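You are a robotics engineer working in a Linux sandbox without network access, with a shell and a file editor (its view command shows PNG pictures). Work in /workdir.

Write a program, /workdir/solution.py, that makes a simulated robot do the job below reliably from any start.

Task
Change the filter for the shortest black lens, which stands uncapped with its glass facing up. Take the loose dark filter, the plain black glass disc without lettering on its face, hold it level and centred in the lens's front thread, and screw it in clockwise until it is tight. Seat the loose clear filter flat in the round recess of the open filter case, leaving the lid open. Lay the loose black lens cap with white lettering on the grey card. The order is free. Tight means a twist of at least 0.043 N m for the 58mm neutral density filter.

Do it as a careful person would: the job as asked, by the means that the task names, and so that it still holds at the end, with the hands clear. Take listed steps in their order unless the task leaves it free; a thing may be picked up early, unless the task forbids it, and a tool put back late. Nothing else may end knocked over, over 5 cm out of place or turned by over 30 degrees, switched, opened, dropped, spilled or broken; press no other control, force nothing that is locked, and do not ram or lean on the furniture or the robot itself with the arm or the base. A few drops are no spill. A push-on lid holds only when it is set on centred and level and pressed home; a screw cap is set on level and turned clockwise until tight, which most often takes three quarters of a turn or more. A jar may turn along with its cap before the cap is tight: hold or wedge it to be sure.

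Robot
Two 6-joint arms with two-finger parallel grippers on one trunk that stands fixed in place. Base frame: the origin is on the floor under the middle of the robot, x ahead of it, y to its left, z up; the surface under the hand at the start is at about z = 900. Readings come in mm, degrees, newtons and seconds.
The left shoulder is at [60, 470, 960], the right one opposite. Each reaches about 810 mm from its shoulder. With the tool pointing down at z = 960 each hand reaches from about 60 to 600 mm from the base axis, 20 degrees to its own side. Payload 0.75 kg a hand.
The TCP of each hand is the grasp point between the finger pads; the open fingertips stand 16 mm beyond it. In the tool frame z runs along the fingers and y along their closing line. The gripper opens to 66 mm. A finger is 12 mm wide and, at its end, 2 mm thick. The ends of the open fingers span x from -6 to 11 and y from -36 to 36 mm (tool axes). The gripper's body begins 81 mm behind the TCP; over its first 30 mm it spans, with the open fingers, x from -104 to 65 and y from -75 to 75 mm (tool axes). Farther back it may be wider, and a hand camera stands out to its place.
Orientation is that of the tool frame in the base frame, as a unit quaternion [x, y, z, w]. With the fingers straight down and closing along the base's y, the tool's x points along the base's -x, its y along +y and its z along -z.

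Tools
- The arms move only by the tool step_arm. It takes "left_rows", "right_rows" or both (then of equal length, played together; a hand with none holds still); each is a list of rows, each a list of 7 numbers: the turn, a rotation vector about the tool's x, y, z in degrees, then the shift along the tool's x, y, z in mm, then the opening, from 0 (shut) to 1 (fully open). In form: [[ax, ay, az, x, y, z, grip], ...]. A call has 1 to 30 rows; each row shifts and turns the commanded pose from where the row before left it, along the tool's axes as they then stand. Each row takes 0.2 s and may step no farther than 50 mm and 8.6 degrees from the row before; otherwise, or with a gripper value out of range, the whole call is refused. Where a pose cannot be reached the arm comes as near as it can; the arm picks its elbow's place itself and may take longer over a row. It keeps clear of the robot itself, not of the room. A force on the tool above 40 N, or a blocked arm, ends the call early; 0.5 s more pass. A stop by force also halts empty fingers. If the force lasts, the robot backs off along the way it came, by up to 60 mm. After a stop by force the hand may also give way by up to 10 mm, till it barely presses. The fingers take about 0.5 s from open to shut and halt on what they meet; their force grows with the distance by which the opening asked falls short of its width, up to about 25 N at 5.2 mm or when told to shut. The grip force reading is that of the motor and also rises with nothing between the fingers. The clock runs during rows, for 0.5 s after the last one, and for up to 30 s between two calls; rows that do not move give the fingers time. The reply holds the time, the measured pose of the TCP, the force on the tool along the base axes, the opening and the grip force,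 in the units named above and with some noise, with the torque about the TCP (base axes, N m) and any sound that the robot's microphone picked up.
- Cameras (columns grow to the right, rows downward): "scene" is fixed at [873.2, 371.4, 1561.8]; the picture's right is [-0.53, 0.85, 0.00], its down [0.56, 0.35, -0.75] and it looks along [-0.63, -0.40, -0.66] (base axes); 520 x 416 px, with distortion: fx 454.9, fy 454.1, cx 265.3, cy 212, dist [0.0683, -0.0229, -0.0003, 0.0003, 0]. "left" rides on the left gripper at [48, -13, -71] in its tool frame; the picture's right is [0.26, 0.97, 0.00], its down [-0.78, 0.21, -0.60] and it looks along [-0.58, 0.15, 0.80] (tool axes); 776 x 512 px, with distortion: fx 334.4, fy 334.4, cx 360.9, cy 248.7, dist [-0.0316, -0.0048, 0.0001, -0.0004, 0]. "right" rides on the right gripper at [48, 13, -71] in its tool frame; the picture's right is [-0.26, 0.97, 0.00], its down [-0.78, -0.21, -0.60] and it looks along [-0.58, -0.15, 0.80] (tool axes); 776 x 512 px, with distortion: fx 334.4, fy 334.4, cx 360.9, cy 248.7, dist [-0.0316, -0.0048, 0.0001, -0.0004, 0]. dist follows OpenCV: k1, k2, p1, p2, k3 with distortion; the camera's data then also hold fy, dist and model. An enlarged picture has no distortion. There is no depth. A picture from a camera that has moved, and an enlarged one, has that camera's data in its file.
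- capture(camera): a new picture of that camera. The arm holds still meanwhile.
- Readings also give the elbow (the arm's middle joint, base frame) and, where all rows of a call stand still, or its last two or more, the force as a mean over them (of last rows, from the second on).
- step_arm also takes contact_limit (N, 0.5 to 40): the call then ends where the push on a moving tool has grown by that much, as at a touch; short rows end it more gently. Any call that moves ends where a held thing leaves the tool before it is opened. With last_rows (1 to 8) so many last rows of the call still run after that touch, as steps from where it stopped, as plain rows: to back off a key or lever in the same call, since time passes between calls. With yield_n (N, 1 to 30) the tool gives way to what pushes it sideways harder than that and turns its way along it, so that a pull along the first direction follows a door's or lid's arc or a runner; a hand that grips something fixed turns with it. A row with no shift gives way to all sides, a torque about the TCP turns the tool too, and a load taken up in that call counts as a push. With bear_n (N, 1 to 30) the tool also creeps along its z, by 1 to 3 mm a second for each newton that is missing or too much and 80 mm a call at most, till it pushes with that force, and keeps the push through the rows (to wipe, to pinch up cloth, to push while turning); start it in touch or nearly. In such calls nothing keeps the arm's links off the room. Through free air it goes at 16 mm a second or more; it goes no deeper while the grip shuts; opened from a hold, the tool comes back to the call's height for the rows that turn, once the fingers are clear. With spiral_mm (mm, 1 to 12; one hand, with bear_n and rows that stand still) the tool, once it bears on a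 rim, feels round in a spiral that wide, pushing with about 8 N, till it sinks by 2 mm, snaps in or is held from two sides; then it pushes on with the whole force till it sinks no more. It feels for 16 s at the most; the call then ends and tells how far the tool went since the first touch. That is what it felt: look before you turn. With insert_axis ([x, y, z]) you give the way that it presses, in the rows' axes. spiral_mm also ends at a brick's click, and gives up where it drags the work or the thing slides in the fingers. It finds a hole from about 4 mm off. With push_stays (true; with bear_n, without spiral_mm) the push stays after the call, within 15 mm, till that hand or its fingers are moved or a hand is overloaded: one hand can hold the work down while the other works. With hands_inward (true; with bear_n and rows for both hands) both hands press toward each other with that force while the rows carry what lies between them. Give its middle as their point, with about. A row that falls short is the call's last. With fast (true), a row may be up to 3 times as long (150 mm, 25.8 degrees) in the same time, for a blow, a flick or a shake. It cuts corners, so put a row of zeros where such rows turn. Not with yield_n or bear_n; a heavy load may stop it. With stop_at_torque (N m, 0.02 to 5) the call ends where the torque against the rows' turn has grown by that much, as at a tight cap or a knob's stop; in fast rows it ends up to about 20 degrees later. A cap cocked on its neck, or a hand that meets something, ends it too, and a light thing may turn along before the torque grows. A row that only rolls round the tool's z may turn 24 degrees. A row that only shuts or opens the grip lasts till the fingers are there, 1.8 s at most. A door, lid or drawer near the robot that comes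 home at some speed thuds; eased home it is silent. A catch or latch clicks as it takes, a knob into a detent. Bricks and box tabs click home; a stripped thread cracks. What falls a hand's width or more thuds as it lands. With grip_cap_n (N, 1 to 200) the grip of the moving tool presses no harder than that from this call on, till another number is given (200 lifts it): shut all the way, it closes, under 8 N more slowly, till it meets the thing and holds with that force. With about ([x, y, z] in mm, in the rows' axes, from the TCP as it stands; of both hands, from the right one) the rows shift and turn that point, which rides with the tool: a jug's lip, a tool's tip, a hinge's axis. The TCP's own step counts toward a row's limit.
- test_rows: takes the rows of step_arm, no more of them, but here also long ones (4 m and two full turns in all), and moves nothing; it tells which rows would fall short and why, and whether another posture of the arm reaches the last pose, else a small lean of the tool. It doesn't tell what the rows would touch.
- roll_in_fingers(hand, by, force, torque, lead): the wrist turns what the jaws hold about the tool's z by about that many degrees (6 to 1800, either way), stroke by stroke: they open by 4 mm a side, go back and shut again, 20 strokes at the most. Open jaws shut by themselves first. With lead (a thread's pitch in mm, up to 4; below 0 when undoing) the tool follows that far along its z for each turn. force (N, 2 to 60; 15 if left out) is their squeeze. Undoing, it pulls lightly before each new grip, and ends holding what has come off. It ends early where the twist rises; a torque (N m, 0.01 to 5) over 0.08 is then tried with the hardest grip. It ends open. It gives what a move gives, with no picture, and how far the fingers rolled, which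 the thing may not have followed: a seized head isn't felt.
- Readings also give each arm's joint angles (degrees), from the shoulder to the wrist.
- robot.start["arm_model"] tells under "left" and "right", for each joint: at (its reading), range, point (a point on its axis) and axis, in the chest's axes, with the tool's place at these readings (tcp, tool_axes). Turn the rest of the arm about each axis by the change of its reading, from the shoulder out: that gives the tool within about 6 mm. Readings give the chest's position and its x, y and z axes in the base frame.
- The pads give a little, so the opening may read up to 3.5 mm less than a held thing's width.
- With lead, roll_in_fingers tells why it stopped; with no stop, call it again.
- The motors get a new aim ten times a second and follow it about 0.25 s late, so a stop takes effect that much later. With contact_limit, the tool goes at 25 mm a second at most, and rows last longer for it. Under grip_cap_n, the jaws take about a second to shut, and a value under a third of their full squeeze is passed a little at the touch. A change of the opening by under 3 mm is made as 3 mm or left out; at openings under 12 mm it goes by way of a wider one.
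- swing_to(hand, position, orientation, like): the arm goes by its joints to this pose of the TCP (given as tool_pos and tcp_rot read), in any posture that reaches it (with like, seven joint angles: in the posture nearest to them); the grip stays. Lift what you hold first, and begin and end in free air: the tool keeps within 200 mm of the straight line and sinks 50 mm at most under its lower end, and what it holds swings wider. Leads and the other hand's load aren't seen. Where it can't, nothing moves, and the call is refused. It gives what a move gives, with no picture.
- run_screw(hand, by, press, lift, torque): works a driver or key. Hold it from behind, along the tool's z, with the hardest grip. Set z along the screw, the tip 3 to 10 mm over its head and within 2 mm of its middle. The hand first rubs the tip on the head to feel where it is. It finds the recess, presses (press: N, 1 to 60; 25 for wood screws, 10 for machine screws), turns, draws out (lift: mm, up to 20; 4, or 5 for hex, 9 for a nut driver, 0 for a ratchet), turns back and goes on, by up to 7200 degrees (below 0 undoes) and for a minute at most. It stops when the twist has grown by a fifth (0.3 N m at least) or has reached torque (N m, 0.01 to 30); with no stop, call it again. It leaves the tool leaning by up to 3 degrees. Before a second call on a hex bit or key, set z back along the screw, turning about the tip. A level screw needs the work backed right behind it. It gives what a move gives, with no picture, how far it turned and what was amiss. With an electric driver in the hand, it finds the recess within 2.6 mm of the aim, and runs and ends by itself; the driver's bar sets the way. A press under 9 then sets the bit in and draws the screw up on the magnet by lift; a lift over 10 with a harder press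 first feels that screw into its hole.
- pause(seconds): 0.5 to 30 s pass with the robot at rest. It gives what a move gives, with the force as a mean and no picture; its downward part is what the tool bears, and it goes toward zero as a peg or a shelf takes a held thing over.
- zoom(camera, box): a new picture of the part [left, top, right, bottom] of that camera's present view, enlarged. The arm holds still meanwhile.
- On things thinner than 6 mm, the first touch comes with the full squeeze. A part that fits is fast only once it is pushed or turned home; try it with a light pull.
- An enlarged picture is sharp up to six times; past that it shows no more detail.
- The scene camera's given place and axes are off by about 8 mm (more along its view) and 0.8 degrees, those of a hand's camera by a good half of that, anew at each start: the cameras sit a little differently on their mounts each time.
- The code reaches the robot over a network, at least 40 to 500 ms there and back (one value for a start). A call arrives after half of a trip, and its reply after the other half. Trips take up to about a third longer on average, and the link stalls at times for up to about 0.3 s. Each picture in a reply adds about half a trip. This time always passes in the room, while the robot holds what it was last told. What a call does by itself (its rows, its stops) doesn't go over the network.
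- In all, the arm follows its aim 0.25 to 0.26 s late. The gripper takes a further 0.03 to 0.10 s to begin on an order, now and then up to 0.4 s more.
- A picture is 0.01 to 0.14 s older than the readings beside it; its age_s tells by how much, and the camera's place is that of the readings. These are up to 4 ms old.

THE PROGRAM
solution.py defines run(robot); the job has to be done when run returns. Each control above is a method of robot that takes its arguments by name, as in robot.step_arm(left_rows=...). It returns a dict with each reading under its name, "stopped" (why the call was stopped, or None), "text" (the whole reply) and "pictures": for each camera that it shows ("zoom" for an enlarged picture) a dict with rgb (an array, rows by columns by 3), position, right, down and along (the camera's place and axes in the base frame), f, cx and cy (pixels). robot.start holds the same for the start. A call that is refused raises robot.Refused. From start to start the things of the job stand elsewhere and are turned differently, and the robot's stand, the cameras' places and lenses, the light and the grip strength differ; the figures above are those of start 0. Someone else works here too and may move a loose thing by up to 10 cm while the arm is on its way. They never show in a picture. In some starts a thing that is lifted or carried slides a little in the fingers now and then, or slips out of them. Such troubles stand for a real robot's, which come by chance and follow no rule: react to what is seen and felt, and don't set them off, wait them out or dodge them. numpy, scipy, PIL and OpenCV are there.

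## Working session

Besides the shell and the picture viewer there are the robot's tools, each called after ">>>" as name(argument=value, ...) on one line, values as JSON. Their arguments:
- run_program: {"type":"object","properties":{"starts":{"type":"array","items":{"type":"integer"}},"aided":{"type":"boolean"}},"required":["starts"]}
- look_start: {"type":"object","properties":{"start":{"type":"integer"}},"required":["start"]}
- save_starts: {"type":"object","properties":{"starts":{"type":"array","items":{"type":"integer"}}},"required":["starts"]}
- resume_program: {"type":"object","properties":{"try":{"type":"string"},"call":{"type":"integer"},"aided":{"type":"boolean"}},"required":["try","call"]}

Start 0 reads:
time_s: 0.0
left_tool_pos: [283.7, 62.5, 1113.2]
left_tcp_rot: [0.001, 1.0, 0.006, -0.004]
left_wrist_force: [1.3, -3.4, 3.0]
left_moment: [0.1, 0.04, 0.0]
left_finger_gap: 66.0
left_grip_force: 0.1
left_joint angles: [61.2, 27.1, 0.0, 40.8, 0.0, 112.9, 61.1]
left_elbow: [150.9, 303.9, 1199.9]
right_tool_pos: [257.9, -132.6, 1148.8]
right_tcp_rot: [0.0, 1.0, -0.004, -0.001]
right_wrist_force: [0.0, -1.0, -1.7]
right_moment: [-0.04, -0.02, -0.01]
right_finger_gap: 66.0
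right_grip_force: 0.1
right_joint angles: [59.7, 10.1, 0.0, 59.6, -0.1, 110.7, 59.6]
right_elbow: [116.1, -374.0, 1245.0]
chest position: [-0.0, -0.1, 960.1]
chest axes: [[1.0, -0.0002, 0.0], [0.0002, 1.0, 0.0], [0.0, 0.0, 1.0]]
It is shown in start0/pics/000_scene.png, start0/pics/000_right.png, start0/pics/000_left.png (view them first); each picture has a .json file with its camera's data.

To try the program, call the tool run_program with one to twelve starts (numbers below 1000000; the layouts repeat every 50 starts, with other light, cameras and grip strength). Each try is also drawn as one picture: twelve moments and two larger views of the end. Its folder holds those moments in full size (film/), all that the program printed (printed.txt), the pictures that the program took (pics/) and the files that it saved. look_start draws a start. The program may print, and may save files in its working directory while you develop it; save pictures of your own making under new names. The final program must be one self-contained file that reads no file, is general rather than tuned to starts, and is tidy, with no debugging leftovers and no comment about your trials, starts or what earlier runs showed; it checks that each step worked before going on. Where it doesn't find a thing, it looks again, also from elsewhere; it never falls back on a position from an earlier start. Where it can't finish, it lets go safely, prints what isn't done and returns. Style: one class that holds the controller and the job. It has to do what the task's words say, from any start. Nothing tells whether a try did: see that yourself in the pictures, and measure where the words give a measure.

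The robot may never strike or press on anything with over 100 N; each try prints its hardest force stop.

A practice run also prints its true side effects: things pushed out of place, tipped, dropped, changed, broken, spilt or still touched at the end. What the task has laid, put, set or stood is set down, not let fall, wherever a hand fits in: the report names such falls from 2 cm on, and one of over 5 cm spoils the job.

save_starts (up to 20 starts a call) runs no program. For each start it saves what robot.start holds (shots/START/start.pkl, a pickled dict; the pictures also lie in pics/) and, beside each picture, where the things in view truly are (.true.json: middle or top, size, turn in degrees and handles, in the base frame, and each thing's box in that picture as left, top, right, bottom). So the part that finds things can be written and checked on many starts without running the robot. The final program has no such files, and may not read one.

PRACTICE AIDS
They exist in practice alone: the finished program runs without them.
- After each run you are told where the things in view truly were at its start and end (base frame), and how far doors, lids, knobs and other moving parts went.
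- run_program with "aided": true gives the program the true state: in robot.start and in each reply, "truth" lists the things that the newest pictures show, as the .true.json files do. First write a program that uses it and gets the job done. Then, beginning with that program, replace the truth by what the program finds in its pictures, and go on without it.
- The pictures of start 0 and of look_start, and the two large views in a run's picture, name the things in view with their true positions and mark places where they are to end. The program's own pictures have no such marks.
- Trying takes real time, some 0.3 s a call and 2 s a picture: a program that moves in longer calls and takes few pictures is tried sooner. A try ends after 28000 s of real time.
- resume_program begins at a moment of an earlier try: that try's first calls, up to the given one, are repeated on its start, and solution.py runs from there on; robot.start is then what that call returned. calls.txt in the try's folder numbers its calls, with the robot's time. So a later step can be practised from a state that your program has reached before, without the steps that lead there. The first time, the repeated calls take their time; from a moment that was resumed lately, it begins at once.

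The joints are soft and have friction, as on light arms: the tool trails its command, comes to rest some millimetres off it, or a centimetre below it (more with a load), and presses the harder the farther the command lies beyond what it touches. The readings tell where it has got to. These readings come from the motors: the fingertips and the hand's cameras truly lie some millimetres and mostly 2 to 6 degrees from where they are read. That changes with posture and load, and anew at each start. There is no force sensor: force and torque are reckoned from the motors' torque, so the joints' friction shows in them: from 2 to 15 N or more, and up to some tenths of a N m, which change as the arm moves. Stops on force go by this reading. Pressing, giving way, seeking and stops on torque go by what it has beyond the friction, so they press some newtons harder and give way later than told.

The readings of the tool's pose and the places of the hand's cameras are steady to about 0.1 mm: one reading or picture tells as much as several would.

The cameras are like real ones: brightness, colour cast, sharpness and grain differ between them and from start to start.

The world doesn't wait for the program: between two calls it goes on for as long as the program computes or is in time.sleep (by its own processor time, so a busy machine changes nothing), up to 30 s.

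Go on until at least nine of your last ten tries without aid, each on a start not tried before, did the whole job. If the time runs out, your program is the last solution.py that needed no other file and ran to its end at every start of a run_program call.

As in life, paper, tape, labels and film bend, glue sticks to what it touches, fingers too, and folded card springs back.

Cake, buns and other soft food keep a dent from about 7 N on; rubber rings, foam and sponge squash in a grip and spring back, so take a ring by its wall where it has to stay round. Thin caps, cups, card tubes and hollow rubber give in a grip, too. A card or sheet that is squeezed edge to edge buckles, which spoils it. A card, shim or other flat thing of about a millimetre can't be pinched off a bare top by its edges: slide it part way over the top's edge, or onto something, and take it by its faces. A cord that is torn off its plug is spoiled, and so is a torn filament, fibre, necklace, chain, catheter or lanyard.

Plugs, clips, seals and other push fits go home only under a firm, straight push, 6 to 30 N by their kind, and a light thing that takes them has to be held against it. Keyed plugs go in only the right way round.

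```bash
cd /workdir; ls -laR . | head -50; cat start0/pics/*.json; nproc; free -g; python3 -V; pip list 2>/dev/null
```

```text
.:
total 16
drwxr-xr-x  4 agent agent 4096 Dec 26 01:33 .
drwxr-xr-x 22 root  root  4096 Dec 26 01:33 ..
drwxr-xr-x  2 agent agent 4096 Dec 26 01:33 pics
drwxr-xr-x  3 agent agent 4096 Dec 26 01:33 start0

./pics:
total 8
drwxr-xr-x 2 agent agent 4096 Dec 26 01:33 .
drwxr-xr-x 4 agent agent 4096 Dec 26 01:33 ..

./start0:
total 12
drwxr-xr-x 3 agent agent 4096 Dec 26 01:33 .
drwxr-xr-x 4 agent agent 4096 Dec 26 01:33 ..
drwxr-xr-x 2 agent agent 4096 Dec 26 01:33 pics

./start0/pics:
total 1460
drwxr-xr-x 2 agent agent   4096 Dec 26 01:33 .
drwxr-xr-x 3 agent agent   4096 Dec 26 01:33 ..
-rw-r--r-- 1 agent agent    274 Jan  1  1970 000_left.json
-rw-r--r-- 1 agent agent 565861 Jan  1  1970 000_left.png
-rw-r--r-- 1 agent agent    279 Jan  1  1970 000_right.json
-rw-r--r-- 1 agent agent 583671 Jan  1  1970 000_right.png
-rw-r--r-- 1 agent agent    274 Jan  1  1970 000_scene.json
-rw-r--r-- 1 agent agent 319137 Jan  1  1970 000_scene.png
{"position": [234.7, 48.5, 1185.2], "right": [-0.2529, 0.9674, 0.0131], "down": [0.7801, 0.1959, 0.5942], "along": [0.5723, 0.1605, -0.8042], "f": 334.4, "cx": 360.9, "cy": 248.7, "fy": 334.4, "dist": [-0.0316, -0.0048, 0.0001, -0.0004, 0], "model": "radial", "age_s": 0.03}{"position": [208.6, -119.5, 1220.6], "right": [0.2575, 0.9663, -0.0089], "down": [0.7762, -0.2014, 0.5975], "along": [0.5755, -0.1607, -0.8019], "f": 334.4, "cx": 360.9, "cy": 248.7, "fy": 334.4, "dist": [-0.0316, -0.0048, 0.0001, -0.0004, 0], "model": "radial", "age_s": 0.036}{"position": [873.2, 371.4, 1561.8], "right": [-0.5313, 0.8472, 0.0], "down": [0.5628, 0.353, -0.7474], "along": [-0.6332, -0.3971, -0.6643], "f": 454.9, "cx": 265.3, "cy":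 212.0, "fy": 454.1, "dist": [0.0683, -0.0229, -0.0003, 0.0003, 0], "model": "radial", "age_s": 0.022}2
               total        used        free      shared  buff/cache   available
Mem:               3           0           3           0           0           3
Swap:              0           0           0
Python 3.13.15
```

View /workdir/start0/pics/000_scene.png

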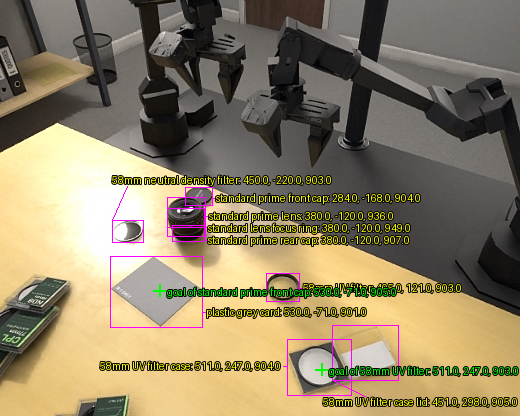

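View /workdir/start0/pics/000_left.png

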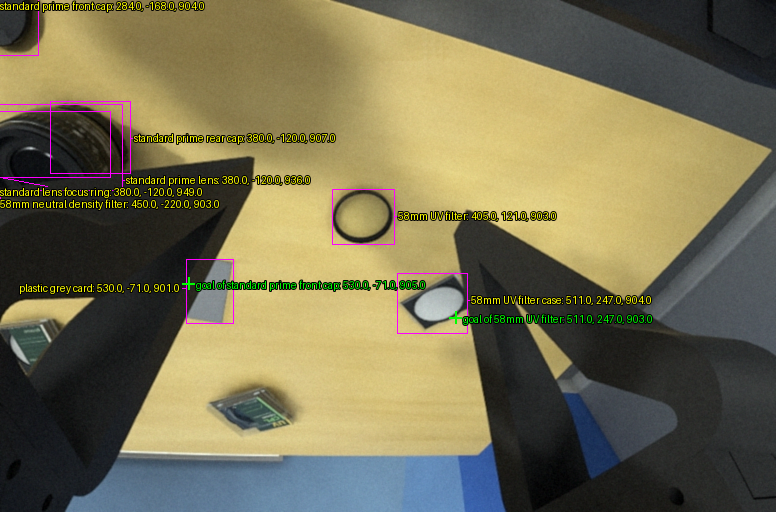

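View /workdir/start0/pics/000_right.png

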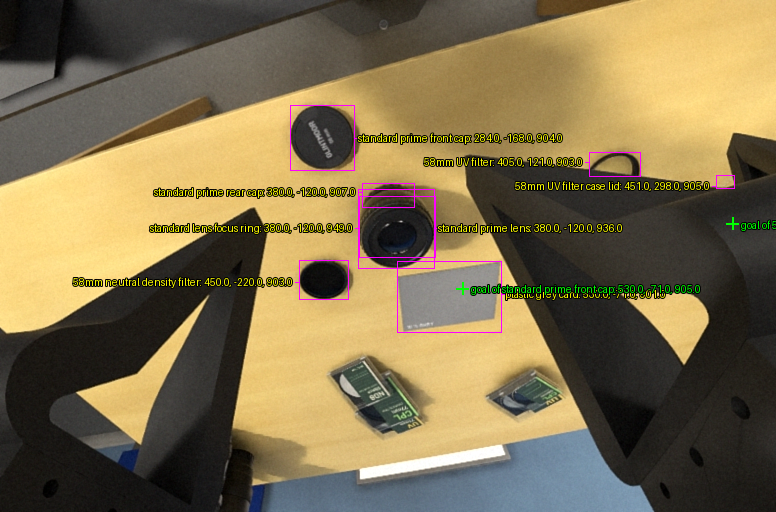

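>>> save_starts(starts=[0,1,2,3,4,5,6,7,8,9,10,11,12,13,14,15,16,17,18,19])

```text
shots/0: start.pkl, pics/000_scene.true.json, pics/000_right.true.json, pics/000_left.true.json
shots/1: start.pkl, pics/000_scene.true.json, pics/000_right.true.json, pics/000_left.true.json
shots/2: start.pkl, pics/000_scene.true.json, pics/000_right.true.json, pics/000_left.true.json
shots/3: start.pkl, pics/000_scene.true.json, pics/000_right.true.json, pics/000_left.true.json
shots/4: start.pkl, pics/000_scene.true.json, pics/000_right.true.json, pics/000_left.true.json
shots/5: start.pkl, pics/000_scene.true.json, pics/000_right.true.json, pics/000_left.true.json
shots/6: start.pkl, pics/000_scene.true.json, pics/000_right.true.json, pics/000_left.true.json
shots/7: start.pkl, pics/000_scene.true.json, pics/000_right.true.json, pics/000_left.true.json
shots/8: start.pkl, pics/000_scene.true.json, pics/000_right.true.json, pics/000_left.true.json
shots/9: start.pkl, pics/000_scene.true.json, pics/000_right.true.json, pics/000_left.true.json
shots/10: start.pkl, pics/000_scene.true.json, pics/000_right.true.json, pics/000_left.true.json
shots/11: start.pkl, pics/000_scene.true.json, pics/000_right.true.json, pics/000_left.true.json
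shots/12: start.pkl, pics/000_scene.true.json, pics/000_right.true.json, pics/000_left.true.json
shots/13: start.pkl, pics/000_scene.true.json, pics/000_right.true.json, pics/000_left.true.json
shots/14: start.pkl, pics/000_scene.true.json, pics/000_right.true.json, pics/000_left.true.json
shots/15: start.pkl, pics/000_scene.true.json, pics/000_right.true.json, pics/000_left.true.json
shots/16: start.pkl, pics/000_scene.true.json, pics/000_right.true.json, pics/000_left.true.json
shots/17: start.pkl, pics/000_scene.true.json, pics/000_right.true.json, pics/000_left.true.json
shots/18: start.pkl, pics/000_scene.true.json, pics/000_right.true.json, pics/000_left.true.json
shots/19: start.pkl, pics/000_scene.true.json, pics/000_right.true.json, pics/000_left.true.json
```

```bash
cd /workdir; ls -R shots | head -40; python3 -c "
import numpy, scipy, cv2, PIL; print(numpy.__version__, scipy.__version__, cv2.__version__, PIL.__version__)
import importlib
for m in ['matplotlib','sklearn','torch','skimage','numba']:
    try: importlib.import_module(m); print(m,'ok')
    except Exception as e: print(m,'no')
"; which gcc g++ cc
```

```text
shots:
0
1
10
11
12
13
14
15
16
17
18
19
2
3
4
5
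6
7
8
9

shots/0:
pics
start.pkl

shots/0/pics:
000_left.json
000_left.png
000_left.true.json
000_right.json
000_right.png
000_right.true.json
000_scene.json
000_scene.png
000_scene.true.json

shots/1:
pics
start.pkl
2.3.5 1.16.1 4.12.0 12.3.0
matplotlib no
sklearn no
torch no
skimage no
numba nowhich: no gcc in (/usr/local/sbin:/usr/local/bin:/usr/sbin:/usr/bin:/sbin:/bin)
which: no g++ in (/usr/local/sbin:/usr/local/bin:/usr/sbin:/usr/bin:/sbin:/bin)
which: no cc in (/usr/local/sbin:/usr/local/bin:/usr/sbin:/usr/bin:/sbin:/bin)
```

>>> save_starts(starts=[20,21,22,23,24,25,26,27,28,29,30,31,32,33,34,35,36,37,38,39])

```text
shots/20: start.pkl, pics/000_scene.true.json, pics/000_right.true.json, pics/000_left.true.json
shots/21: start.pkl, pics/000_scene.true.json, pics/000_right.true.json, pics/000_left.true.json
shots/22: start.pkl, pics/000_scene.true.json, pics/000_right.true.json, pics/000_left.true.json
shots/23: start.pkl, pics/000_scene.true.json, pics/000_right.true.json, pics/000_left.true.json
shots/24: start.pkl, pics/000_scene.true.json, pics/000_right.true.json, pics/000_left.true.json
shots/25: start.pkl, pics/000_scene.true.json, pics/000_right.true.json, pics/000_left.true.json
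shots/26: start.pkl, pics/000_scene.true.json, pics/000_right.true.json, pics/000_left.true.json
shots/27: start.pkl, pics/000_scene.true.json, pics/000_right.true.json, pics/000_left.true.json
shots/28: start.pkl, pics/000_scene.true.json, pics/000_right.true.json, pics/000_left.true.json
shots/29: start.pkl, pics/000_scene.true.json, pics/000_right.true.json, pics/000_left.true.json
shots/30: start.pkl, pics/000_scene.true.json, pics/000_right.true.json, pics/000_left.true.json
shots/31: start.pkl, pics/000_scene.true.json, pics/000_right.true.json, pics/000_left.true.json
shots/32: start.pkl, pics/000_scene.true.json, pics/000_right.true.json, pics/000_left.true.json
shots/33: start.pkl, pics/000_scene.true.json, pics/000_right.true.json, pics/000_left.true.json
shots/34: start.pkl, pics/000_scene.true.json, pics/000_right.true.json, pics/000_left.true.json
shots/35: start.pkl, pics/000_scene.true.json, pics/000_right.true.json, pics/000_left.true.json
shots/36: start.pkl, pics/000_scene.true.json, pics/000_right.true.json, pics/000_left.true.json
shots/37: start.pkl, pics/000_scene.true.json, pics/000_right.true.json, pics/000_left.true.json
shots/38: start.pkl, pics/000_scene.true.json, pics/000_right.true.json, pics/000_left.true.json
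shots/39: start.pkl, pics/000_scene.true.json, pics/000_right.true.json, pics/000_left.true.json
```

>>> save_starts(starts=[40,41,42,43,44,45,46,47,48,49,50,51,52,53,54,55,56,57,58,59])

```text
shots/40: start.pkl, pics/000_scene.true.json, pics/000_right.true.json, pics/000_left.true.json
shots/41: start.pkl, pics/000_scene.true.json, pics/000_right.true.json, pics/000_left.true.json
shots/42: start.pkl, pics/000_scene.true.json, pics/000_right.true.json, pics/000_left.true.json
shots/43: start.pkl, pics/000_scene.true.json, pics/000_right.true.json, pics/000_left.true.json
shots/44: start.pkl, pics/000_scene.true.json, pics/000_right.true.json, pics/000_left.true.json
shots/45: start.pkl, pics/000_scene.true.json, pics/000_right.true.json, pics/000_left.true.json
shots/46: start.pkl, pics/000_scene.true.json, pics/000_right.true.json, pics/000_left.true.json
shots/47: start.pkl, pics/000_scene.true.json, pics/000_right.true.json, pics/000_left.true.json
shots/48: start.pkl, pics/000_scene.true.json, pics/000_right.true.json, pics/000_left.true.json
shots/49: start.pkl, pics/000_scene.true.json, pics/000_right.true.json, pics/000_left.true.json
shots/50: start.pkl, pics/000_scene.true.json, pics/000_right.true.json, pics/000_left.true.json
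shots/51: start.pkl, pics/000_scene.true.json, pics/000_right.true.json, pics/000_left.true.json
shots/52: start.pkl, pics/000_scene.true.json, pics/000_right.true.json, pics/000_left.true.json
shots/53: start.pkl, pics/000_scene.true.json, pics/000_right.true.json, pics/000_left.true.json
shots/54: start.pkl, pics/000_scene.true.json, pics/000_right.true.json, pics/000_left.true.json
shots/55: start.pkl, pics/000_scene.true.json, pics/000_right.true.json, pics/000_left.true.json
shots/56: start.pkl, pics/000_scene.true.json, pics/000_right.true.json, pics/000_left.true.json
shots/57: start.pkl, pics/000_scene.true.json, pics/000_right.true.json, pics/000_left.true.json
shots/58: start.pkl, pics/000_scene.true.json, pics/000_right.true.json, pics/000_left.true.json
shots/59: start.pkl, pics/000_scene.true.json, pics/000_right.true.json, pics/000_left.true.json
```

```bash
cd /workdir; cat shots/0/pics/000_scene.true.json; echo; python3 -c "
import pickle, numpy as np
d=pickle.load(open('shots/0/start.pkl','rb'))
for k,v in d.items():
    if k=='pictures':
        for c,p in v.items(): print(c,{a:(b.shape if a=='rgb' else b) for a,b in p.items()})
    else: print(k,':',v)
"
```

```text
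{"time_s": 0.0, "things": [{"name": "standard prime lens", "centre": [380.0, -120.0, 936.0], "size": [74.0, 74.0, 55.0], "yaw": -90.0, "tilt": 0, "foot_top_z": [908.0, 963.0], "box": [167, 197, 205, 236]}, {"name": "58mm UV filter", "centre": [405.0, 121.0, 903.0], "size": [60.0, 60.0, 7.0], "yaw": 66.0, "tilt": 0, "foot_top_z": [900.0, 907.0], "box": [266, 273, 299, 301]}, {"name": "58mm UV filter case", "top": [511.0, 247.0, 903.0], "size": [67.0, 74.0], "yaw": -131.0}, {"name": "standard prime front cap", "centre": [284.0, -168.0, 904.0], "size": [60.0, 60.0, 8.0], "yaw": -169.0, "tilt": 0, "foot_top_z": [900.0, 908.0], "box": [185, 187, 212, 205]}, {"name": "plastic grey card", "centre": [530.0, -71.0, 901.0], "size": [130.0, 100.0, 2.0], "yaw": 84.0, "tilt": 0, "foot_top_z": [900.0, 902.0], "box": [110, 256, 202, 327]}, {"name": "standard lens focus ring", "centre": [380.0, -120.0, 949.0], "handles": [[380.0, -120.0, 949.0]], "moves": "turns", "axis": [0.0, 0.0, 1.0], "pivot": [380.0, -120.0, 949.0], "now": 0.0, "shut_open": [0.0, 110.0], "box": [167, 208, 204, 227]}, {"name": "standard prime rear cap", "centre": [380.0, -120.0, 907.0], "size": [67.0, 67.0, 14.0], "yaw": -90.0, "tilt": 0, "foot_top_z": [900.0, 914.0], "box": [172, 225, 204, 241]}, {"name": "58mm neutral density filter", "centre": [450.0, -220.0, 903.0], "size": [60.0, 60.0, 7.0], "yaw": -90.0, "tilt": 0, "foot_top_z": [900.0, 907.0], "box": [112, 220, 143, 242]}, {"name": "58mm UV filter case lid", "centre": [451.0, 298.0, 905.0], "handles": [[422.0, 324.0, 911.0]], "moves": "turns", "axis": [-0.65, -0.76, 0.0], "pivot": [482.0, 272.0, 907.0], "now": 175.0, "shut_open": [0.0, 175.0], "box": [332, 325, 398, 380]}, {"name": "58mm UV filter case", "centre": [511.0, 247.0, 904.0], "size": [71.0, 78.0, 7.0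], "yaw": -131.0, "tilt": 0, "foot_top_z": [900.0, 907.0], "box": [287, 339, 351, 395]}]}
stopped : None
text : time_s: 0.0
left_tool_pos: [283.7, 62.5, 1113.2]
left_tcp_rot: [0.001, 1.0, 0.006, -0.004]
left_wrist_force: [1.3, -3.4, 3.0]
left_moment: [0.1, 0.04, 0.0]
left_finger_gap: 66.0
left_grip_force: 0.1
left_joint angles: [61.2, 27.1, 0.0, 40.8, 0.0, 112.9, 61.1]
left_elbow: [150.9, 303.9, 1199.9]
right_tool_pos: [257.9, -132.6, 1148.8]
right_tcp_rot: [0.0, 1.0, -0.004, -0.001]
right_wrist_force: [0.0, -1.0, -1.7]
right_moment: [-0.04, -0.02, -0.01]
right_finger_gap: 66.0
right_grip_force: 0.1
right_joint angles: [59.7, 10.1, 0.0, 59.6, -0.1, 110.7, 59.6]
right_elbow: [116.1, -374.0, 1245.0]
chest position: [-0.0, -0.1, 960.1]
chest axes: [[1.0, -0.0002, 0.0], [0.0002, 1.0, 0.0], [0.0, 0.0, 1.0]]
time_s : 0.0
left_tool_pos : [283.7, 62.5, 1113.2]
left_tcp_rot : [0.001, 1.0, 0.006, -0.004]
left_wrist_force : [1.3, -3.4, 3.0]
left_moment : [0.1, 0.04, 0.0]
left_finger_gap : 66.0
left_grip_force : 0.1
left_joint angles : [61.2, 27.1, 0.0, 40.8, 0.0, 112.9, 61.1]
left_elbow : [150.9, 303.9, 1199.9]
right_tool_pos : [257.9, -132.6, 1148.8]
right_tcp_rot : [0.0, 1.0, -0.004, -0.001]
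right_wrist_force : [0.0, -1.0, -1.7]
right_moment : [-0.04, -0.02, -0.01]
right_finger_gap : 66.0
right_grip_force : 0.1
right_joint angles : [59.7, 10.1, 0.0, 59.6, -0.1, 110.7, 59.6]
right_elbow : [116.1, -374.0, 1245.0]
chest position : [-0.0, -0.1, 960.1]
chest axes : [[1.0, -0.0002, 0.0], [0.0002, 1.0, 0.0], [0.0, 0.0, 1.0]]
scene {'position': array([ 873.2,  371.4, 1561.8]), 'right': array([-0.5313,  0.8472,  0.    ]), 'down': array([ 0.5628,  0.353 , -0.7474]), 'along': array([-0.6332, -0.3971, -0.6643]), 'f': 454.9, 'cx': 265.3, 'cy': 212.0, 'fy': 454.1, 'dist': array([ 0.0683, -0.0229, -0.0003,  0.0003,  0.    ]), 'model': 'radial', 'age_s': 0.022, 'rgb': (416, 520, 3)}
right {'position': array([ 208.6, -119.5, 1220.6]), 'right': array([ 0.2575,  0.9663, -0.0089]), 'down': array([ 0.7762, -0.2014,  0.5975]), 'along': array([ 0.5755, -0.1607, -0.8019]), 'f': 334.4, 'cx': 360.9, 'cy': 248.7, 'fy': 334.4, 'dist': array([-0.0316, -0.0048,  0.0001, -0.0004,  0.    ]), 'model': 'radial', 'age_s': 0.036, 'rgb': (512, 776, 3)}
left {'position': array([ 234.7,   48.5, 1185.2]), 'right': array([-0.2529,  0.9674,  0.0131]), 'down': array([0.7801, 0.1959, 0.5942]), 'along': array([ 0.5723,  0.1605, -0.8042]), 'f': 334.4, 'cx': 360.9, 'cy': 248.7, 'fy': 334.4, 'dist': array([-0.0316, -0.0048,  0.0001, -0.0004,  0.    ]), 'model': 'radial', 'age_s': 0.03, 'rgb': (512, 776, 3)}
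arm_model : {'left': {'at': [61.22, 27.08, 0.0, 40.76, 0.03, 112.95, 61.07], 'range': [[-175.0, 175.0], [-104.0, 70.0], [0.0, 0.0], [2.0, 178.0], [-175.0, 175.0], [-105.0, 126.0], [-175.0, 175.0]], 'point': [[60.0, 470.0, -48.1], [60.0, 470.0, 0.0], [60.0, 470.0, 0.0], [151.3, 303.8, 240.0], [240.5, 141.5, 315.4], [285.1, 60.3, 353.1], [284.3, 61.5, 248.4]], 'axis': [[0.0, 0.0, -1.0], [0.8765, 0.4814, 0.0], [0.0, 0.0, 0.0], [0.8765, 0.4814, 0.0], [-0.4459, 0.8118, -0.3771], [0.8766, 0.4813, -0.0005], [0.0072, -0.0119, 0.9999]], 'slides': [False, False, False, False, False, False, False], 'tcp': [283.7, 62.7, 153.4], 'tool_axes': [[-1.0, 0.002, 0.0064], [0.002, 0.9999, 0.0119], [-0.0064, 0.0119, -0.9999]]}, 'right': {'at': [59.68, 10.15, 0.0, 59.6, -0.14, 110.74, 59.59], 'range': [[-175.0, 175.0], [-104.0, 70.0], [0.0, 0.0], [2.0, 178.0], [-175.0, 175.0], [-105.0, 126.0], [-175.0, 175.0]], 'point': [[60.0, -470.0, -48.0], [60.0, -470.0, 0.0], [60.0, -470.0, 0.0], [116.3, -373.8, 284.8], [211.0, -211.8, 354.0], [258.4, -130.8, 388.6], [258.1, -131.7, 283.9]], 'axis': [[0.0, 0.0, 1.0], [-0.8632, 0.5049, 0.0], [0.0, 0.0, 0.0], [-0.8632, 0.5049, 0.0], [0.4737, 0.8099, 0.3461], [-0.8628, 0.5056, -0.0024], [-0.0023, -0.0087, -1.0]], 'slides': [False, False, False, False, False, False, False], 'tcp': [258.0, -132.5, 188.9], 'tool_axes': [[-1.0, 0.0001, 0.0015], [0.0001, 1.0, -0.0087], [-0.0015, -0.0087, -1.0]]}}
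```

```bash
cd /workdir; cat > tab.py <<'E'
import json,pickle,glob
for s in range(60):
    th={}
    for c in ['scene','left','right']:
        for t in json.load(open(f'shots/{s}/pics/000_{c}.true.json'))['things']:
            if 'top' in t: th[t['name']+' top']=t
            else: th.setdefault(t['name'],t)
    d=pickle.load(open(f'shots/{s}/start.pkl','rb'))
    print('==',s,d['left_tool_pos'],d['right_tool_pos'],d['pictures']['scene']['position'],d['chest position'])
    if s<14:
      for n,t in sorted(th.items()):
        print('   ',n,t.get('centre',t.get('top')),t.get('size'),t.get('yaw'),t.get('foot_top_z'),t.get('now',''))
E
python3 tab.py
cat > mont.py <<'E'
import sys,cv2,numpy as np
def mont(files,cols,out,scale=1):
    ims=[cv2.imread(f) if isinstance(f,str) else f for f in files]
    h=max(i.shape[0] for i in ims);w=max(i.shape[1] for i in ims)
    rows=(len(ims)+cols-1)//cols
    M=np.zeros((rows*h,cols*w,3),np.uint8)
    for k,i in enumerate(ims):
        M[k//cols*h:k//cols*h+i.shape[0],k%cols*w:k%cols*w+i.shape[1]]=i
    if scale!=1: M=cv2.resize(M,None,fx=scale,fy=scale,interpolation=cv2.INTER_AREA if scale<1 else cv2.INTER_CUBIC)
    cv2.imwrite(out,M)
if __name__=='__main__':
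    mont(sys.argv[4:],int(sys.argv[2]),sys.argv[1],float(sys.argv[3]))
E
mkdir -p v; python3 mont.py v/a.png 4 1 $(for i in $(seq 0 11); do echo shots/$i/pics/000_scene.png; done)
```

```text
== 0 [283.7, 62.5, 1113.2] [257.9, -132.6, 1148.8] [ 873.2  371.4 1561.8] [-0.0, -0.1, 960.1]
    58mm UV filter [405.0, 121.0, 903.0] [60.0, 60.0, 7.0] 66.0 [900.0, 907.0] 
    58mm UV filter case [511.0, 247.0, 904.0] [71.0, 78.0, 7.0] -131.0 [900.0, 907.0] 
    58mm UV filter case lid [451.0, 298.0, 905.0] None None None 175.0
    58mm UV filter case top [511.0, 247.0, 903.0] [67.0, 74.0] -131.0 None 
    58mm neutral density filter [450.0, -220.0, 903.0] [60.0, 60.0, 7.0] -90.0 [900.0, 907.0] 
    plastic grey card [530.0, -71.0, 901.0] [130.0, 100.0, 2.0] 84.0 [900.0, 902.0] 
    standard lens focus ring [380.0, -120.0, 949.0] None None None 0.0
    standard prime front cap [284.0, -168.0, 904.0] [60.0, 60.0, 8.0] -169.0 [900.0, 908.0] 
    standard prime lens [380.0, -120.0, 936.0] [74.0, 74.0, 55.0] -90.0 [908.0, 963.0] 
    standard prime rear cap [380.0, -120.0, 907.0] [67.0, 67.0, 14.0] -90.0 [900.0, 914.0] 
== 1 [294.0, 198.1, 1115.8] [281.2, -72.6, 1114.1] [ 652.3  618.8 1671.5] [-0.1, 0.1, 959.9]
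    58mm UV filter [385.0, 171.0, 903.0] [60.0, 60.0, 7.0] 97.0 [900.0, 907.0] 
    58mm UV filter case [462.0, 399.0, 904.0] [71.0, 78.0, 7.0] -87.0 [900.0, 907.0] 
    58mm UV filter case lid [383.0, 395.0, 905.0] None None None 175.0
    58mm UV filter case top [462.0, 399.0, 903.0] [67.0, 74.0] -87.0 None 
    58mm neutral density filter [450.0, -120.0, 903.0] [60.0, 60.0, 7.0] -90.0 [900.0, 907.0] 
    58mm neutral density filter case [652.0, -126.0, 913.0] [71.0, 78.0, 7.0] -71.0 [900.0, 927.0] 
    58mm neutral density filter case lid [650.0, -127.0, 922.0] None None None -0.0
    plastic grey card [597.0, 111.0, 901.0] [130.0, 100.0, 2.0] -69.0 [900.0, 902.0] 
    standard lens focus ring [380.0, -20.0, 949.0] None None None 0.0
    standard prime front cap [306.0, -247.0, 904.0] [60.0, 60.0, 8.0] -46.0 [900.0, 908.0] 
    standard prime lens [380.0, -20.0, 936.0] [74.0, 74.0, 55.0] -90.0 [908.0, 963.0] 
    standard prime rear cap [380.0, -20.0, 907.0] [67.0, 67.0, 14.0] -90.0 [900.0, 914.0] 
== 2 [263.8, 121.3, 1115.1] [266.2, -114.6, 1115.2] [ 649.   596.3 1591.4] [0.0, -0.1, 960.1]
    58mm UV filter [443.0, 137.0, 903.0] [60.0, 60.0, 7.0] -108.0 [900.0, 907.0] 
    58mm UV filter case [473.0, 300.0, 904.0] [71.0, 78.0, 7.0] -77.0 [900.0, 907.0] 
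    58mm UV filter case lid [396.0, 282.0, 905.0] None None None 175.0
    58mm UV filter case top [473.0, 300.0, 903.0] [67.0, 74.0] -77.0 None 
    58mm neutral density filter [500.0, -170.0, 903.0] [60.0, 60.0, 7.0] -90.0 [900.0, 907.0] 
    plastic grey card [603.0, 124.0, 901.0] [130.0, 100.0, 2.0] -97.0 [900.0, 902.0] 
    standard lens focus ring [430.0, -70.0, 949.0] None None None 0.0
    standard prime front cap [422.0, -235.0, 904.0] [60.0, 60.0, 8.0] 11.0 [900.0, 908.0] 
    standard prime lens [430.0, -70.0, 936.0] [74.0, 74.0, 55.0] -90.0 [908.0, 963.0] 
    standard prime rear cap [430.0, -70.0, 907.0] [67.0, 67.0, 14.0] -90.0 [900.0, 914.0] 
== 3 [267.9, 111.7, 1114.0] [283.3, -64.5, 1114.0] [ 651.7  668.6 1613.3] [0.0, 0.1, 960.0]
    58mm UV filter [401.0, 170.0, 903.0] [60.0, 60.0, 7.0] 72.0 [900.0, 907.0] 
    58mm UV filter case [439.0, 380.0, 904.0] [71.0, 78.0, 7.0] -30.0 [900.0, 907.0] 
    58mm UV filter case lid [399.0, 312.0, 905.0] None None None 175.0
    58mm UV filter case top [439.0, 380.0, 903.0] [67.0, 74.0] -30.0 None 
    58mm neutral density filter [450.0, -120.0, 903.0] [60.0, 60.0, 7.0] -90.0 [900.0, 907.0] 
    58mm neutral density filter case [652.0, -127.0, 913.0] [71.0, 78.0, 7.0] -71.0 [900.0, 927.0] 
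    58mm neutral density filter case lid [650.0, -127.0, 922.0] None None None -0.0
    plastic grey card [574.0, 137.0, 901.0] [130.0, 100.0, 2.0] 121.0 [900.0, 902.0] 
    standard lens focus ring [380.0, -20.0, 949.0] None None None 0.0
    standard prime front cap [331.0, -284.0, 904.0] [60.0, 60.0, 8.0] 57.0 [900.0, 908.0] 
    standard prime lens [380.0, -20.0, 936.0] [74.0, 74.0, 55.0] -90.0 [908.0, 963.0] 
    standard prime rear cap [380.0, -20.0, 907.0] [67.0, 67.0, 14.0] -90.0 [900.0, 914.0] 
== 4 [282.4, 69.7, 1113.9] [295.0, -196.3, 1115.8] [ 734.8  175.  1708.4] [-0.1, 0.0, 960.0]
    58mm UV filter [396.0, 100.0, 903.0] [60.0, 60.0, 7.0] 90.0 [900.0, 907.0] 
    58mm UV filter case [348.0, 220.0, 904.0] [71.0, 78.0, 7.0] 101.0 [900.0, 907.0] 
    58mm UV filter case lid [425.0, 234.0, 905.0] None None None 175.0
    58mm UV filter case top [348.0, 220.0, 903.0] [67.0, 74.0] 101.0 None 
    58mm neutral density filter [450.0, -220.0, 903.0] [60.0, 60.0, 7.0] -90.0 [900.0, 907.0] 
    58mm neutral density filter case [652.0, -226.0, 913.0] [71.0, 78.0, 7.0] -71.0 [900.0, 927.0] 
    58mm neutral density filter case lid [650.0, -227.0, 922.0] None None None -0.0
    plastic grey card [399.0, 2.0, 901.0] [130.0, 100.0, 2.0] -166.0 [900.0, 902.0] 
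    standard lens focus ring [380.0, -120.0, 949.0] None None None 0.0
    standard prime front cap [283.0, -305.0, 904.0] [60.0, 60.0, 8.0] 174.0 [900.0, 908.0] 
    standard prime lens [380.0, -120.0, 936.0] [74.0, 74.0, 55.0] -90.0 [908.0, 963.0] 
    standard prime rear cap [380.0, -120.0, 907.0] [67.0, 67.0, 14.0] -90.0 [900.0, 914.0] 
== 5 [301.7, 185.3, 1115.5] [277.8, -83.2, 1114.2] [ 654.7 -501.1 1517.6] [-0.0, -0.0, 960.0]
    58mm UV filter [383.0, 161.0, 903.0] [60.0, 60.0, 7.0] 119.0 [900.0, 907.0] 
    58mm UV filter case [539.0, 259.0, 904.0] [71.0, 78.0, 7.0] 117.0 [900.0, 907.0] 
    58mm UV filter case lid [609.0, 295.0, 905.0] None None None 175.0
    58mm UV filter case top [539.0, 259.0, 903.0] [67.0, 74.0] 117.0 None 
    58mm neutral density filter [450.0, -120.0, 903.0] [60.0, 60.0, 7.0] -90.0 [900.0, 907.0] 
    58mm neutral density filter case [652.0, -126.0, 913.0] [71.0, 78.0, 7.0] -71.0 [900.0, 927.0] 
    58mm neutral density filter case lid [650.0, -127.0, 922.0] None None None -0.0
    plastic grey card [514.0, 94.0, 901.0] [130.0, 100.0, 2.0] -114.0 [900.0, 902.0] 
    standard lens focus ring [380.0, -20.0, 949.0] None None None 0.0
    standard prime front cap [272.0, -144.0, 904.0] [60.0, 60.0, 8.0] 51.0 [900.0, 908.0] 
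    standard prime lens [380.0, -20.0, 936.0] [74.0, 74.0, 55.0] -90.0 [908.0, 963.0] 
    standard prime rear cap [380.0, -20.0, 907.0] [67.0, 67.0, 14.0] -90.0 [900.0, 914.0] 
== 6 [286.6, 46.0, 1114.1] [260.1, -128.4, 1150.0] [ 765.5  301.3 1700.8] [0.1, 0.1, 960.2]
    58mm UV filter [386.0, 68.0, 903.0] [60.0, 60.0, 7.0] 127.0 [900.0, 907.0] 
    58mm UV filter case [473.0, 218.0, 904.0] [71.0, 78.0, 7.0] 10.0 [900.0, 907.0] 
    58mm UV filter case lid [486.0, 140.0, 905.0] None None None 175.0
    58mm UV filter case top [473.0, 218.0, 903.0] [67.0, 74.0] 10.0 None 
    58mm neutral density filter [450.0, -220.0, 903.0] [60.0, 60.0, 7.0] -90.0 [900.0, 907.0] 
    plastic grey card [522.0, 65.0, 901.0] [130.0, 100.0, 2.0] -106.0 [900.0, 902.0] 
    standard lens focus ring [380.0, -120.0, 949.0] None None None 0.0
    standard prime front cap [451.0, -327.0, 904.0] [60.0, 60.0, 8.0] 140.0 [900.0, 908.0] 
    standard prime lens [380.0, -120.0, 936.0] [74.0, 74.0, 55.0] -90.0 [908.0, 963.0] 
    standard prime rear cap [380.0, -120.0, 907.0] [67.0, 67.0, 14.0] -90.0 [900.0, 914.0] 
== 7 [396.9, 469.7, 1111.9] [307.7, -283.8, 1116.2] [1022.4  200.7 1688. ] [-0.1, 0.0, 960.0]
    58mm UV filter [437.0, 18.0, 903.0] [60.0, 60.0, 7.0] -26.0 [900.0, 907.0] 
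    58mm UV filter case [446.0, 128.0, 904.0] [71.0, 78.0, 7.0] -73.0 [900.0, 907.0] 
    58mm UV filter case lid [371.0, 105.0, 905.0] None None None 175.0
    58mm UV filter case top [446.0, 128.0, 903.0] [67.0, 74.0] -73.0 None 
    58mm neutral density filter [500.0, -270.0, 903.0] [60.0, 60.0, 7.0] -90.0 [900.0, 907.0] 
    58mm neutral density filter case [702.0, -276.0, 913.0] [71.0, 78.0, 7.0] -71.0 [900.0, 927.0] 
    58mm neutral density filter case lid [700.0, -277.0, 922.0] None None None -0.0
    plastic grey card [563.0, -152.0, 901.0] [130.0, 100.0, 2.0] -158.0 [900.0, 902.0] 
    standard lens focus ring [430.0, -170.0, 949.0] None None None 0.0
    standard prime front cap [326.0, -211.0, 904.0] [60.0, 60.0, 8.0] -39.0 [900.0, 908.0] 
    standard prime lens [430.0, -170.0, 936.0] [74.0, 74.0, 55.0] -90.0 [908.0, 963.0] 
    standard prime rear cap [430.0, -170.0, 907.0] [67.0, 67.0, 14.0] -90.0 [900.0, 914.0] 
== 8 [303.4, 182.7, 1114.9] [279.3, -78.9, 1113.7] [ 735.1  380.3 1710.3] [-0.0, 0.0, 960.1]
    58mm UV filter [396.0, 156.0, 903.0] [60.0, 60.0, 7.0] -70.0 [900.0, 907.0] 
    58mm UV filter case [396.0, 279.0, 904.0] [71.0, 78.0, 7.0] -55.0 [900.0, 907.0] 
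    58mm UV filter case lid [331.0, 234.0, 905.0] None None None 175.0
    58mm UV filter case top [396.0, 279.0, 903.0] [67.0, 74.0] -55.0 None 
    58mm neutral density filter [450.0, -120.0, 903.0] [60.0, 60.0, 7.0] -90.0 [900.0, 907.0] 
    58mm neutral density filter case [652.0, -127.0, 913.0] [71.0, 78.0, 7.0] -71.0 [900.0, 927.0] 
    58mm neutral density filter case lid [650.0, -127.0, 922.0] None None None -0.0
    plastic grey card [592.0, 153.0, 901.0] [130.0, 100.0, 2.0] -138.0 [900.0, 902.0] 
    standard lens focus ring [380.0, -20.0, 949.0] None None None 0.0
    standard prime front cap [430.0, -222.0, 904.0] [60.0, 60.0, 8.0] 78.0 [900.0, 908.0] 
    standard prime lens [380.0, -20.0, 936.0] [74.0, 74.0, 55.0] -90.0 [908.0, 963.0] 
    standard prime rear cap [380.0, -20.0, 907.0] [67.0, 67.0, 14.0] -90.0 [900.0, 914.0] 
== 9 [281.3, 71.2, 1114.0] [313.0, -165.8, 1115.0] [1046.1  -68.3 1512.2] [0.0, 0.1, 960.0]
    58mm UV filter [407.0, 65.0, 903.0] [60.0, 60.0, 7.0] -121.0 [900.0, 907.0] 
    58mm UV filter case [352.0, 237.0, 904.0] [71.0, 78.0, 7.0] -91.0 [900.0, 907.0] 
    58mm UV filter case lid [273.0, 238.0, 905.0] None None None 175.0
    58mm UV filter case top [352.0, 237.0, 903.0] [67.0, 74.0] -91.0 None 
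    58mm neutral density filter [450.0, -220.0, 903.0] [60.0, 60.0, 7.0] -90.0 [900.0, 907.0] 
    58mm neutral density filter case [652.0, -226.0, 913.0] [71.0, 78.0, 7.0] -71.0 [900.0, 927.0] 
    58mm neutral density filter case lid [650.0, -227.0, 922.0] None None None -0.0
    77mm polarizer ring [711.0, -205.0, 920.0] None None None -0.0
    77mm polarizing filter [712.0, -205.0, 916.0] [79.0, 79.0, 5.0] -56.0 [903.0, 929.0] 
    77mm polarizing filter case lid [711.0, -205.0, 923.0] None None None -0.0
    plastic grey card [513.0, -56.0, 901.0] [130.0, 100.0, 2.0] 13.0 [900.0, 902.0] 
    standard lens focus ring [380.0, -120.0, 949.0] None None None 0.0
    standard prime front cap [290.0, -253.0, 904.0] [60.0, 60.0, 8.0] -120.0 [900.0, 908.0] 
    standard prime lens [380.0, -120.0, 936.0] [74.0, 74.0, 55.0] -90.0 [908.0, 963.0] 
    standard prime rear cap [380.0, -120.0, 907.0] [67.0, 67.0, 14.0] -90.0 [900.0, 914.0] 
== 10 [280.1, 75.9, 1114.0] [267.7, -113.0, 1114.6] [ 717.7  523.5 1632.2] [-0.1, -0.1, 959.9]
    58mm UV filter [435.0, 77.0, 903.0] [60.0, 60.0, 7.0] 48.0 [900.0, 907.0] 
    58mm UV filter case [474.0, 298.0, 904.0] [71.0, 78.0, 7.0] -61.0 [900.0, 907.0] 
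    58mm UV filter case lid [405.0, 260.0, 905.0] None None None 175.0
    58mm UV filter case top [474.0, 298.0, 903.0] [67.0, 74.0] -61.0 None 
    58mm neutral density filter [500.0, -220.0, 903.0] [60.0, 60.0, 7.0] -90.0 [900.0, 907.0] 
    plastic grey card [575.0, 98.0, 901.0] [130.0, 100.0, 2.0] 118.0 [900.0, 902.0] 
    standard lens focus ring [430.0, -120.0, 949.0] None None None 0.0
    standard prime front cap [325.0, -225.0, 904.0] [60.0, 60.0, 8.0] -91.0 [900.0, 908.0] 
    standard prime lens [430.0, -120.0, 936.0] [74.0, 74.0, 55.0] -90.0 [908.0, 963.0] 
    standard prime rear cap [430.0, -120.0, 907.0] [67.0, 67.0, 14.0] -90.0 [900.0, 914.0] 
== 11 [270.2, 106.3, 1114.6] [293.9, -198.4, 1158.6] [ 818.5  542.3 1534.2] [0.0, -0.1, 960.0]
    58mm UV filter [424.0, 84.0, 903.0] [60.0, 60.0, 7.0] 81.0 [900.0, 907.0] 
    58mm UV filter case [500.0, 255.0, 904.0] [71.0, 78.0, 7.0] 10.0 [900.0, 907.0] 
    58mm UV filter case lid [514.0, 177.0, 905.0] None None None 175.0
    58mm UV filter case top [500.0, 255.0, 903.0] [67.0, 74.0] 10.0 None 
    58mm neutral density filter [500.0, -220.0, 903.0] [60.0, 60.0, 7.0] -90.0 [900.0, 907.0] 
    plastic grey card [592.0, 94.0, 901.0] [130.0, 100.0, 2.0] -161.0 [900.0, 902.0] 
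    standard lens focus ring [430.0, -120.0, 949.0] None None None 0.0
    standard prime front cap [525.0, -309.0, 904.0] [60.0, 60.0, 8.0] -1.0 [900.0, 908.0] 
    standard prime lens [430.0, -120.0, 936.0] [74.0, 74.0, 55.0] -90.0 [908.0, 963.0] 
    standard prime rear cap [430.0, -120.0, 907.0] [67.0, 67.0, 14.0] -90.0 [900.0, 914.0] 
== 12 [278.3, 83.4, 1114.3] [289.4, -204.9, 1115.7] [ 703.3  351.6 1611.1] [0.2, 0.0, 959.9]
    58mm UV filter [372.0, 83.0, 903.0] [60.0, 60.0, 7.0] -47.0 [900.0, 907.0] 
    58mm UV filter case [490.0, 115.0, 904.0] [71.0, 78.0, 7.0] 23.0 [900.0, 907.0] 
    58mm UV filter case lid [521.0, 43.0, 905.0] None None None 175.0
    58mm UV filter case top [490.0, 115.0, 903.0] [67.0, 74.0] 23.0 None 
    58mm neutral density filter [450.0, -220.0, 903.0] [60.0, 60.0, 7.0] -90.0 [900.0, 907.0] 
    58mm neutral density filter case [652.0, -226.0, 913.0] [71.0, 78.0, 7.0] -71.0 [900.0, 927.0] 
    58mm neutral density filter case lid [650.0, -227.0, 922.0] None None None -0.0
    plastic grey card [530.0, -56.0, 901.0] [130.0, 100.0, 2.0] -155.0 [900.0, 902.0] 
    standard lens focus ring [380.0, -120.0, 949.0] None None None 0.0
    standard prime front cap [280.0, -238.0, 904.0] [60.0, 60.0, 8.0] 73.0 [900.0, 908.0] 
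    standard prime lens [380.0, -120.0, 936.0] [74.0, 74.0, 55.0] -90.0 [908.0, 963.0] 
    standard prime rear cap [380.0, -120.0, 907.0] [67.0, 67.0, 14.0] -90.0 [900.0, 914.0] 
== 13 [298.4, 192.0, 1144.9] [276.4, -86.3, 1114.1] [ 698.  -504.6 1551. ] [0.1, -0.0, 960.0]
    58mm UV filter [388.0, 173.0, 903.0] [60.0, 60.0, 7.0] 67.0 [900.0, 907.0] 
    58mm UV filter case [381.0, 304.0, 904.0] [71.0, 78.0, 7.0] -108.0 [900.0, 907.0] 
    58mm UV filter case lid [306.0, 328.0, 905.0] None None None 175.0
    58mm UV filter case top [381.0, 304.0, 903.0] [67.0, 74.0] -108.0 None 
    58mm neutral density filter [450.0, -120.0, 903.0] [60.0, 60.0, 7.0] -90.0 [900.0, 907.0] 
    58mm neutral density filter case [652.0, -126.0, 913.0] [71.0, 78.0, 7.0] -71.0 [900.0, 927.0] 
    58mm neutral density filter case lid [650.0, -127.0, 922.0] None None None -0.0
    plastic grey card [576.0, 122.0, 901.0] [130.0, 100.0, 2.0] 109.0 [900.0, 902.0] 
    standard lens focus ring [380.0, -20.0, 949.0] None None None 0.0
    standard prime front cap [386.0, -198.0, 904.0] [60.0, 60.0, 8.0] -55.0 [900.0, 908.0] 
    standard prime lens [380.0, -20.0, 936.0] [74.0, 74.0, 55.0] -90.0 [908.0, 963.0] 
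    standard prime rear cap [380.0, -20.0, 907.0] [67.0, 67.0, 14.0] -90.0 [900.0, 914.0] 
== 14 [280.7, 73.5, 1113.8] [265.9, -116.4, 1114.7] [ 573.7  503.9 1739.5] [0.1, 0.1, 959.9]
== 15 [279.2, 80.7, 1114.1] [263.9, -120.0, 1137.6] [ 766.9  520.1 2035.3] [0.1, 0.0, 959.8]
== 16 [265.9, 117.2, 1114.7] [282.8, -64.9, 1114.0] [ 854.5  523.5 1496.6] [0.1, 0.0, 959.9]
== 17 [270.6, 105.4, 1114.3] [271.9, -101.4, 1114.7] [ 855.   -94.7 1680.3] [-0.0, -0.1, 959.9]
== 18 [284.6, 59.0, 1113.9] [335.3, -250.4, 1115.1] [ 868.6 -230.4 1732.2] [0.2, -0.1, 960.2]
== 19 [266.8, 114.7, 1114.9] [277.9, -83.9, 1113.6] [1129.7  470.1 1891.5] [-0.0, 0.1, 959.9]
== 20 [278.5, 84.0, 1114.0] [260.0, -129.1, 1115.2] [ 764.3  276.7 1746.9] [-0.2, -0.1, 960.1]
== 21 [272.8, 100.2, 1115.0] [308.8, -174.0, 1115.4] [1003.1 -142.6 1488.6] [0.0, -0.1, 960.0]
== 22 [314.5, 164.9, 1114.9] [275.2, -91.8, 1115.1] [ 568.7  519.3 1638.5] [0.0, -0.2, 960.2]
== 23 [261.2, 127.3, 1115.0] [264.4, -119.5, 1134.5] [ 624.2  497.8 1672.9] [-0.1, -0.1, 960.0]
== 24 [304.2, 182.1, 1134.9] [274.1, -95.5, 1114.5] [ 910.7  -21.8 1707. ] [0.0, -0.1, 960.1]
== 25 [277.4, 86.1, 1114.4] [272.6, -98.2, 1114.2] [ 788.2  690.3 2040.2] [0.0, 0.2, 960.0]
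== 26 [257.5, 134.6, 1151.8] [278.4, -82.3, 1114.5] [ 814.2 -481.8 1555.5] [0.1, 0.1, 960.0]
== 27 [297.7, 191.4, 1115.2] [280.1, -75.8, 1114.6] [ 967.1 -267.5 1494.4] [-0.1, 0.1, 959.9]
== 28 [285.6, 54.6, 1113.6] [295.9, -296.1, 1116.7] [ 890.7 -566.7 1589.2] [0.0, -0.3, 960.1]
== 29 [285.6, 55.4, 1113.8] [297.0, -193.5, 1137.9] [ 402.8  609.2 1621.3] [-0.1, -0.0, 960.0]
== 30 [262.5, 122.4, 1114.3] [279.4, -79.6, 1113.5] [ 845.9  568.5 1989.6] [-0.0, -0.1, 959.9]
== 31 [300.5, 470.5, 1156.6] [280.0, -217.6, 1159.9] [ 806.6 -287.9 1788.5] [-0.0, -0.1, 960.0]
== 32 [291.3, 202.4, 1115.0] [273.5, -96.9, 1114.6] [1238.2  139.6 1874.9] [-0.2, 0.1, 960.2]
== 33 [396.7, 470.8, 1110.9] [333.8, -251.6, 1115.8] [ 917.5   52.  1762.1] [0.2, 0.3, 959.9]
== 34 [308.8, 174.0, 1114.7] [275.8, -90.3, 1114.2] [ 760.8  495.4 1678.6] [0.0, 0.0, 959.9]
== 35 [281.4, 70.1, 1114.2] [259.8, -129.1, 1135.9] [ 885.7  272.7 1667.8] [-0.1, -0.0, 960.1]
== 36 [308.1, 176.1, 1114.7] [270.8, -103.2, 1114.5] [ 965.3  425.3 1552.9] [0.1, 0.0, 960.1]
== 37 [287.4, 44.5, 1113.7] [305.8, -179.6, 1114.6] [ 698.1 -512.  1688.9] [0.0, 0.1, 959.9]
== 38 [269.1, 110.1, 1114.4] [280.4, -76.0, 1114.0] [ 562.1 -585.8 1462.6] [-0.1, 0.2, 960.1]
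== 39 [273.1, 98.4, 1114.3] [267.3, -114.0, 1135.0] [ 790.1 -423.5 1582.1] [0.0, 0.2, 960.1]
== 40 [278.3, 84.5, 1113.8] [262.2, -123.5, 1114.4] [ 558.4 -495.1 1619.2] [-0.2, -0.0, 960.0]
== 41 [278.2, 83.6, 1114.4] [273.4, -98.0, 1114.1] [1264.5  412.9 1766.9] [0.1, -0.1, 960.1]
== 42 [279.4, 80.3, 1114.8] [298.4, -190.8, 1150.3] [1034.6  140.6 1566.9] [-0.1, -0.1, 960.0]
== 43 [310.6, 171.2, 1136.8] [284.1, -59.4, 1113.6] [1053.7  719.8 1845.6] [-0.1, 0.0, 960.2]
== 44 [314.2, 276.7, 1115.7] [300.6, -469.8, 1158.2] [ 988.6 -370.7 1744.4] [0.1, -0.1, 960.1]
== 45 [272.2, 100.3, 1141.0] [272.7, -99.9, 1115.0] [ 906.  -741.5 1624.9] [0.2, -0.0, 960.1]
== 46 [280.3, 76.1, 1114.6] [257.7, -132.7, 1114.7] [ 807.3  519.1 1585.3] [0.1, 0.0, 960.2]
== 47 [277.2, 86.3, 1113.6] [293.2, -198.6, 1115.7] [ 856.9 -358.5 1539.6] [-0.1, 0.0, 960.2]
== 48 [300.5, 470.1, 1157.8] [290.6, -301.5, 1185.5] [ 755.6 -321.5 1802.2] [-0.1, 0.0, 960.0]
== 49 [281.5, 72.7, 1114.0] [310.2, -171.4, 1151.0] [ 492.9  482.5 1749.7] [-0.2, 0.0, 960.1]
== 50 [284.8, 57.7, 1113.3] [300.7, -187.9, 1115.6] [ 875.    52.3 1664.2] [-0.1, 0.1, 960.2]
== 51 [304.4, 181.8, 1115.6] [274.6, -93.7, 1114.6] [ 760.1  605.9 1625.6] [-0.1, 0.0, 960.1]
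== 52 [273.6, 97.9, 1114.5] [258.5, -130.9, 1115.7] [ 634.2  452.7 1719.4] [0.2, -0.0, 960.1]
== 53 [314.9, 163.1, 1114.5] [274.8, -92.9, 1114.5] [ 958.9  -89.4 1705.4] [-0.2, 0.0, 960.0]
== 54 [288.2, 40.2, 1113.6] [287.4, -207.3, 1148.1] [1117.   249.5 1822.8] [0.2, -0.2, 960.0]
== 55 [259.0, 130.1, 1150.6] [269.3, -106.5, 1114.5] [ 699.1  602.1 1508. ] [-0.1, 0.0, 959.9]
== 56 [284.1, 61.0, 1114.6] [312.7, -167.5, 1114.9] [1221.4  296.1 1793.8] [0.0, -0.2, 960.0]
== 57 [396.4, 470.1, 1111.5] [286.6, -208.7, 1115.7] [ 912.6  219.2 1787.1] [0.0, 0.0, 960.1]
== 58 [270.6, 105.0, 1114.3] [272.5, -101.0, 1114.3] [ 869.8  555.  1982.9] [0.1, 0.1, 960.2]
== 59 [279.5, 78.5, 1114.2] [284.1, -211.5, 1115.7] [ 742.   343.1 1710.5] [-0.1, -0.0, 960.1]
```

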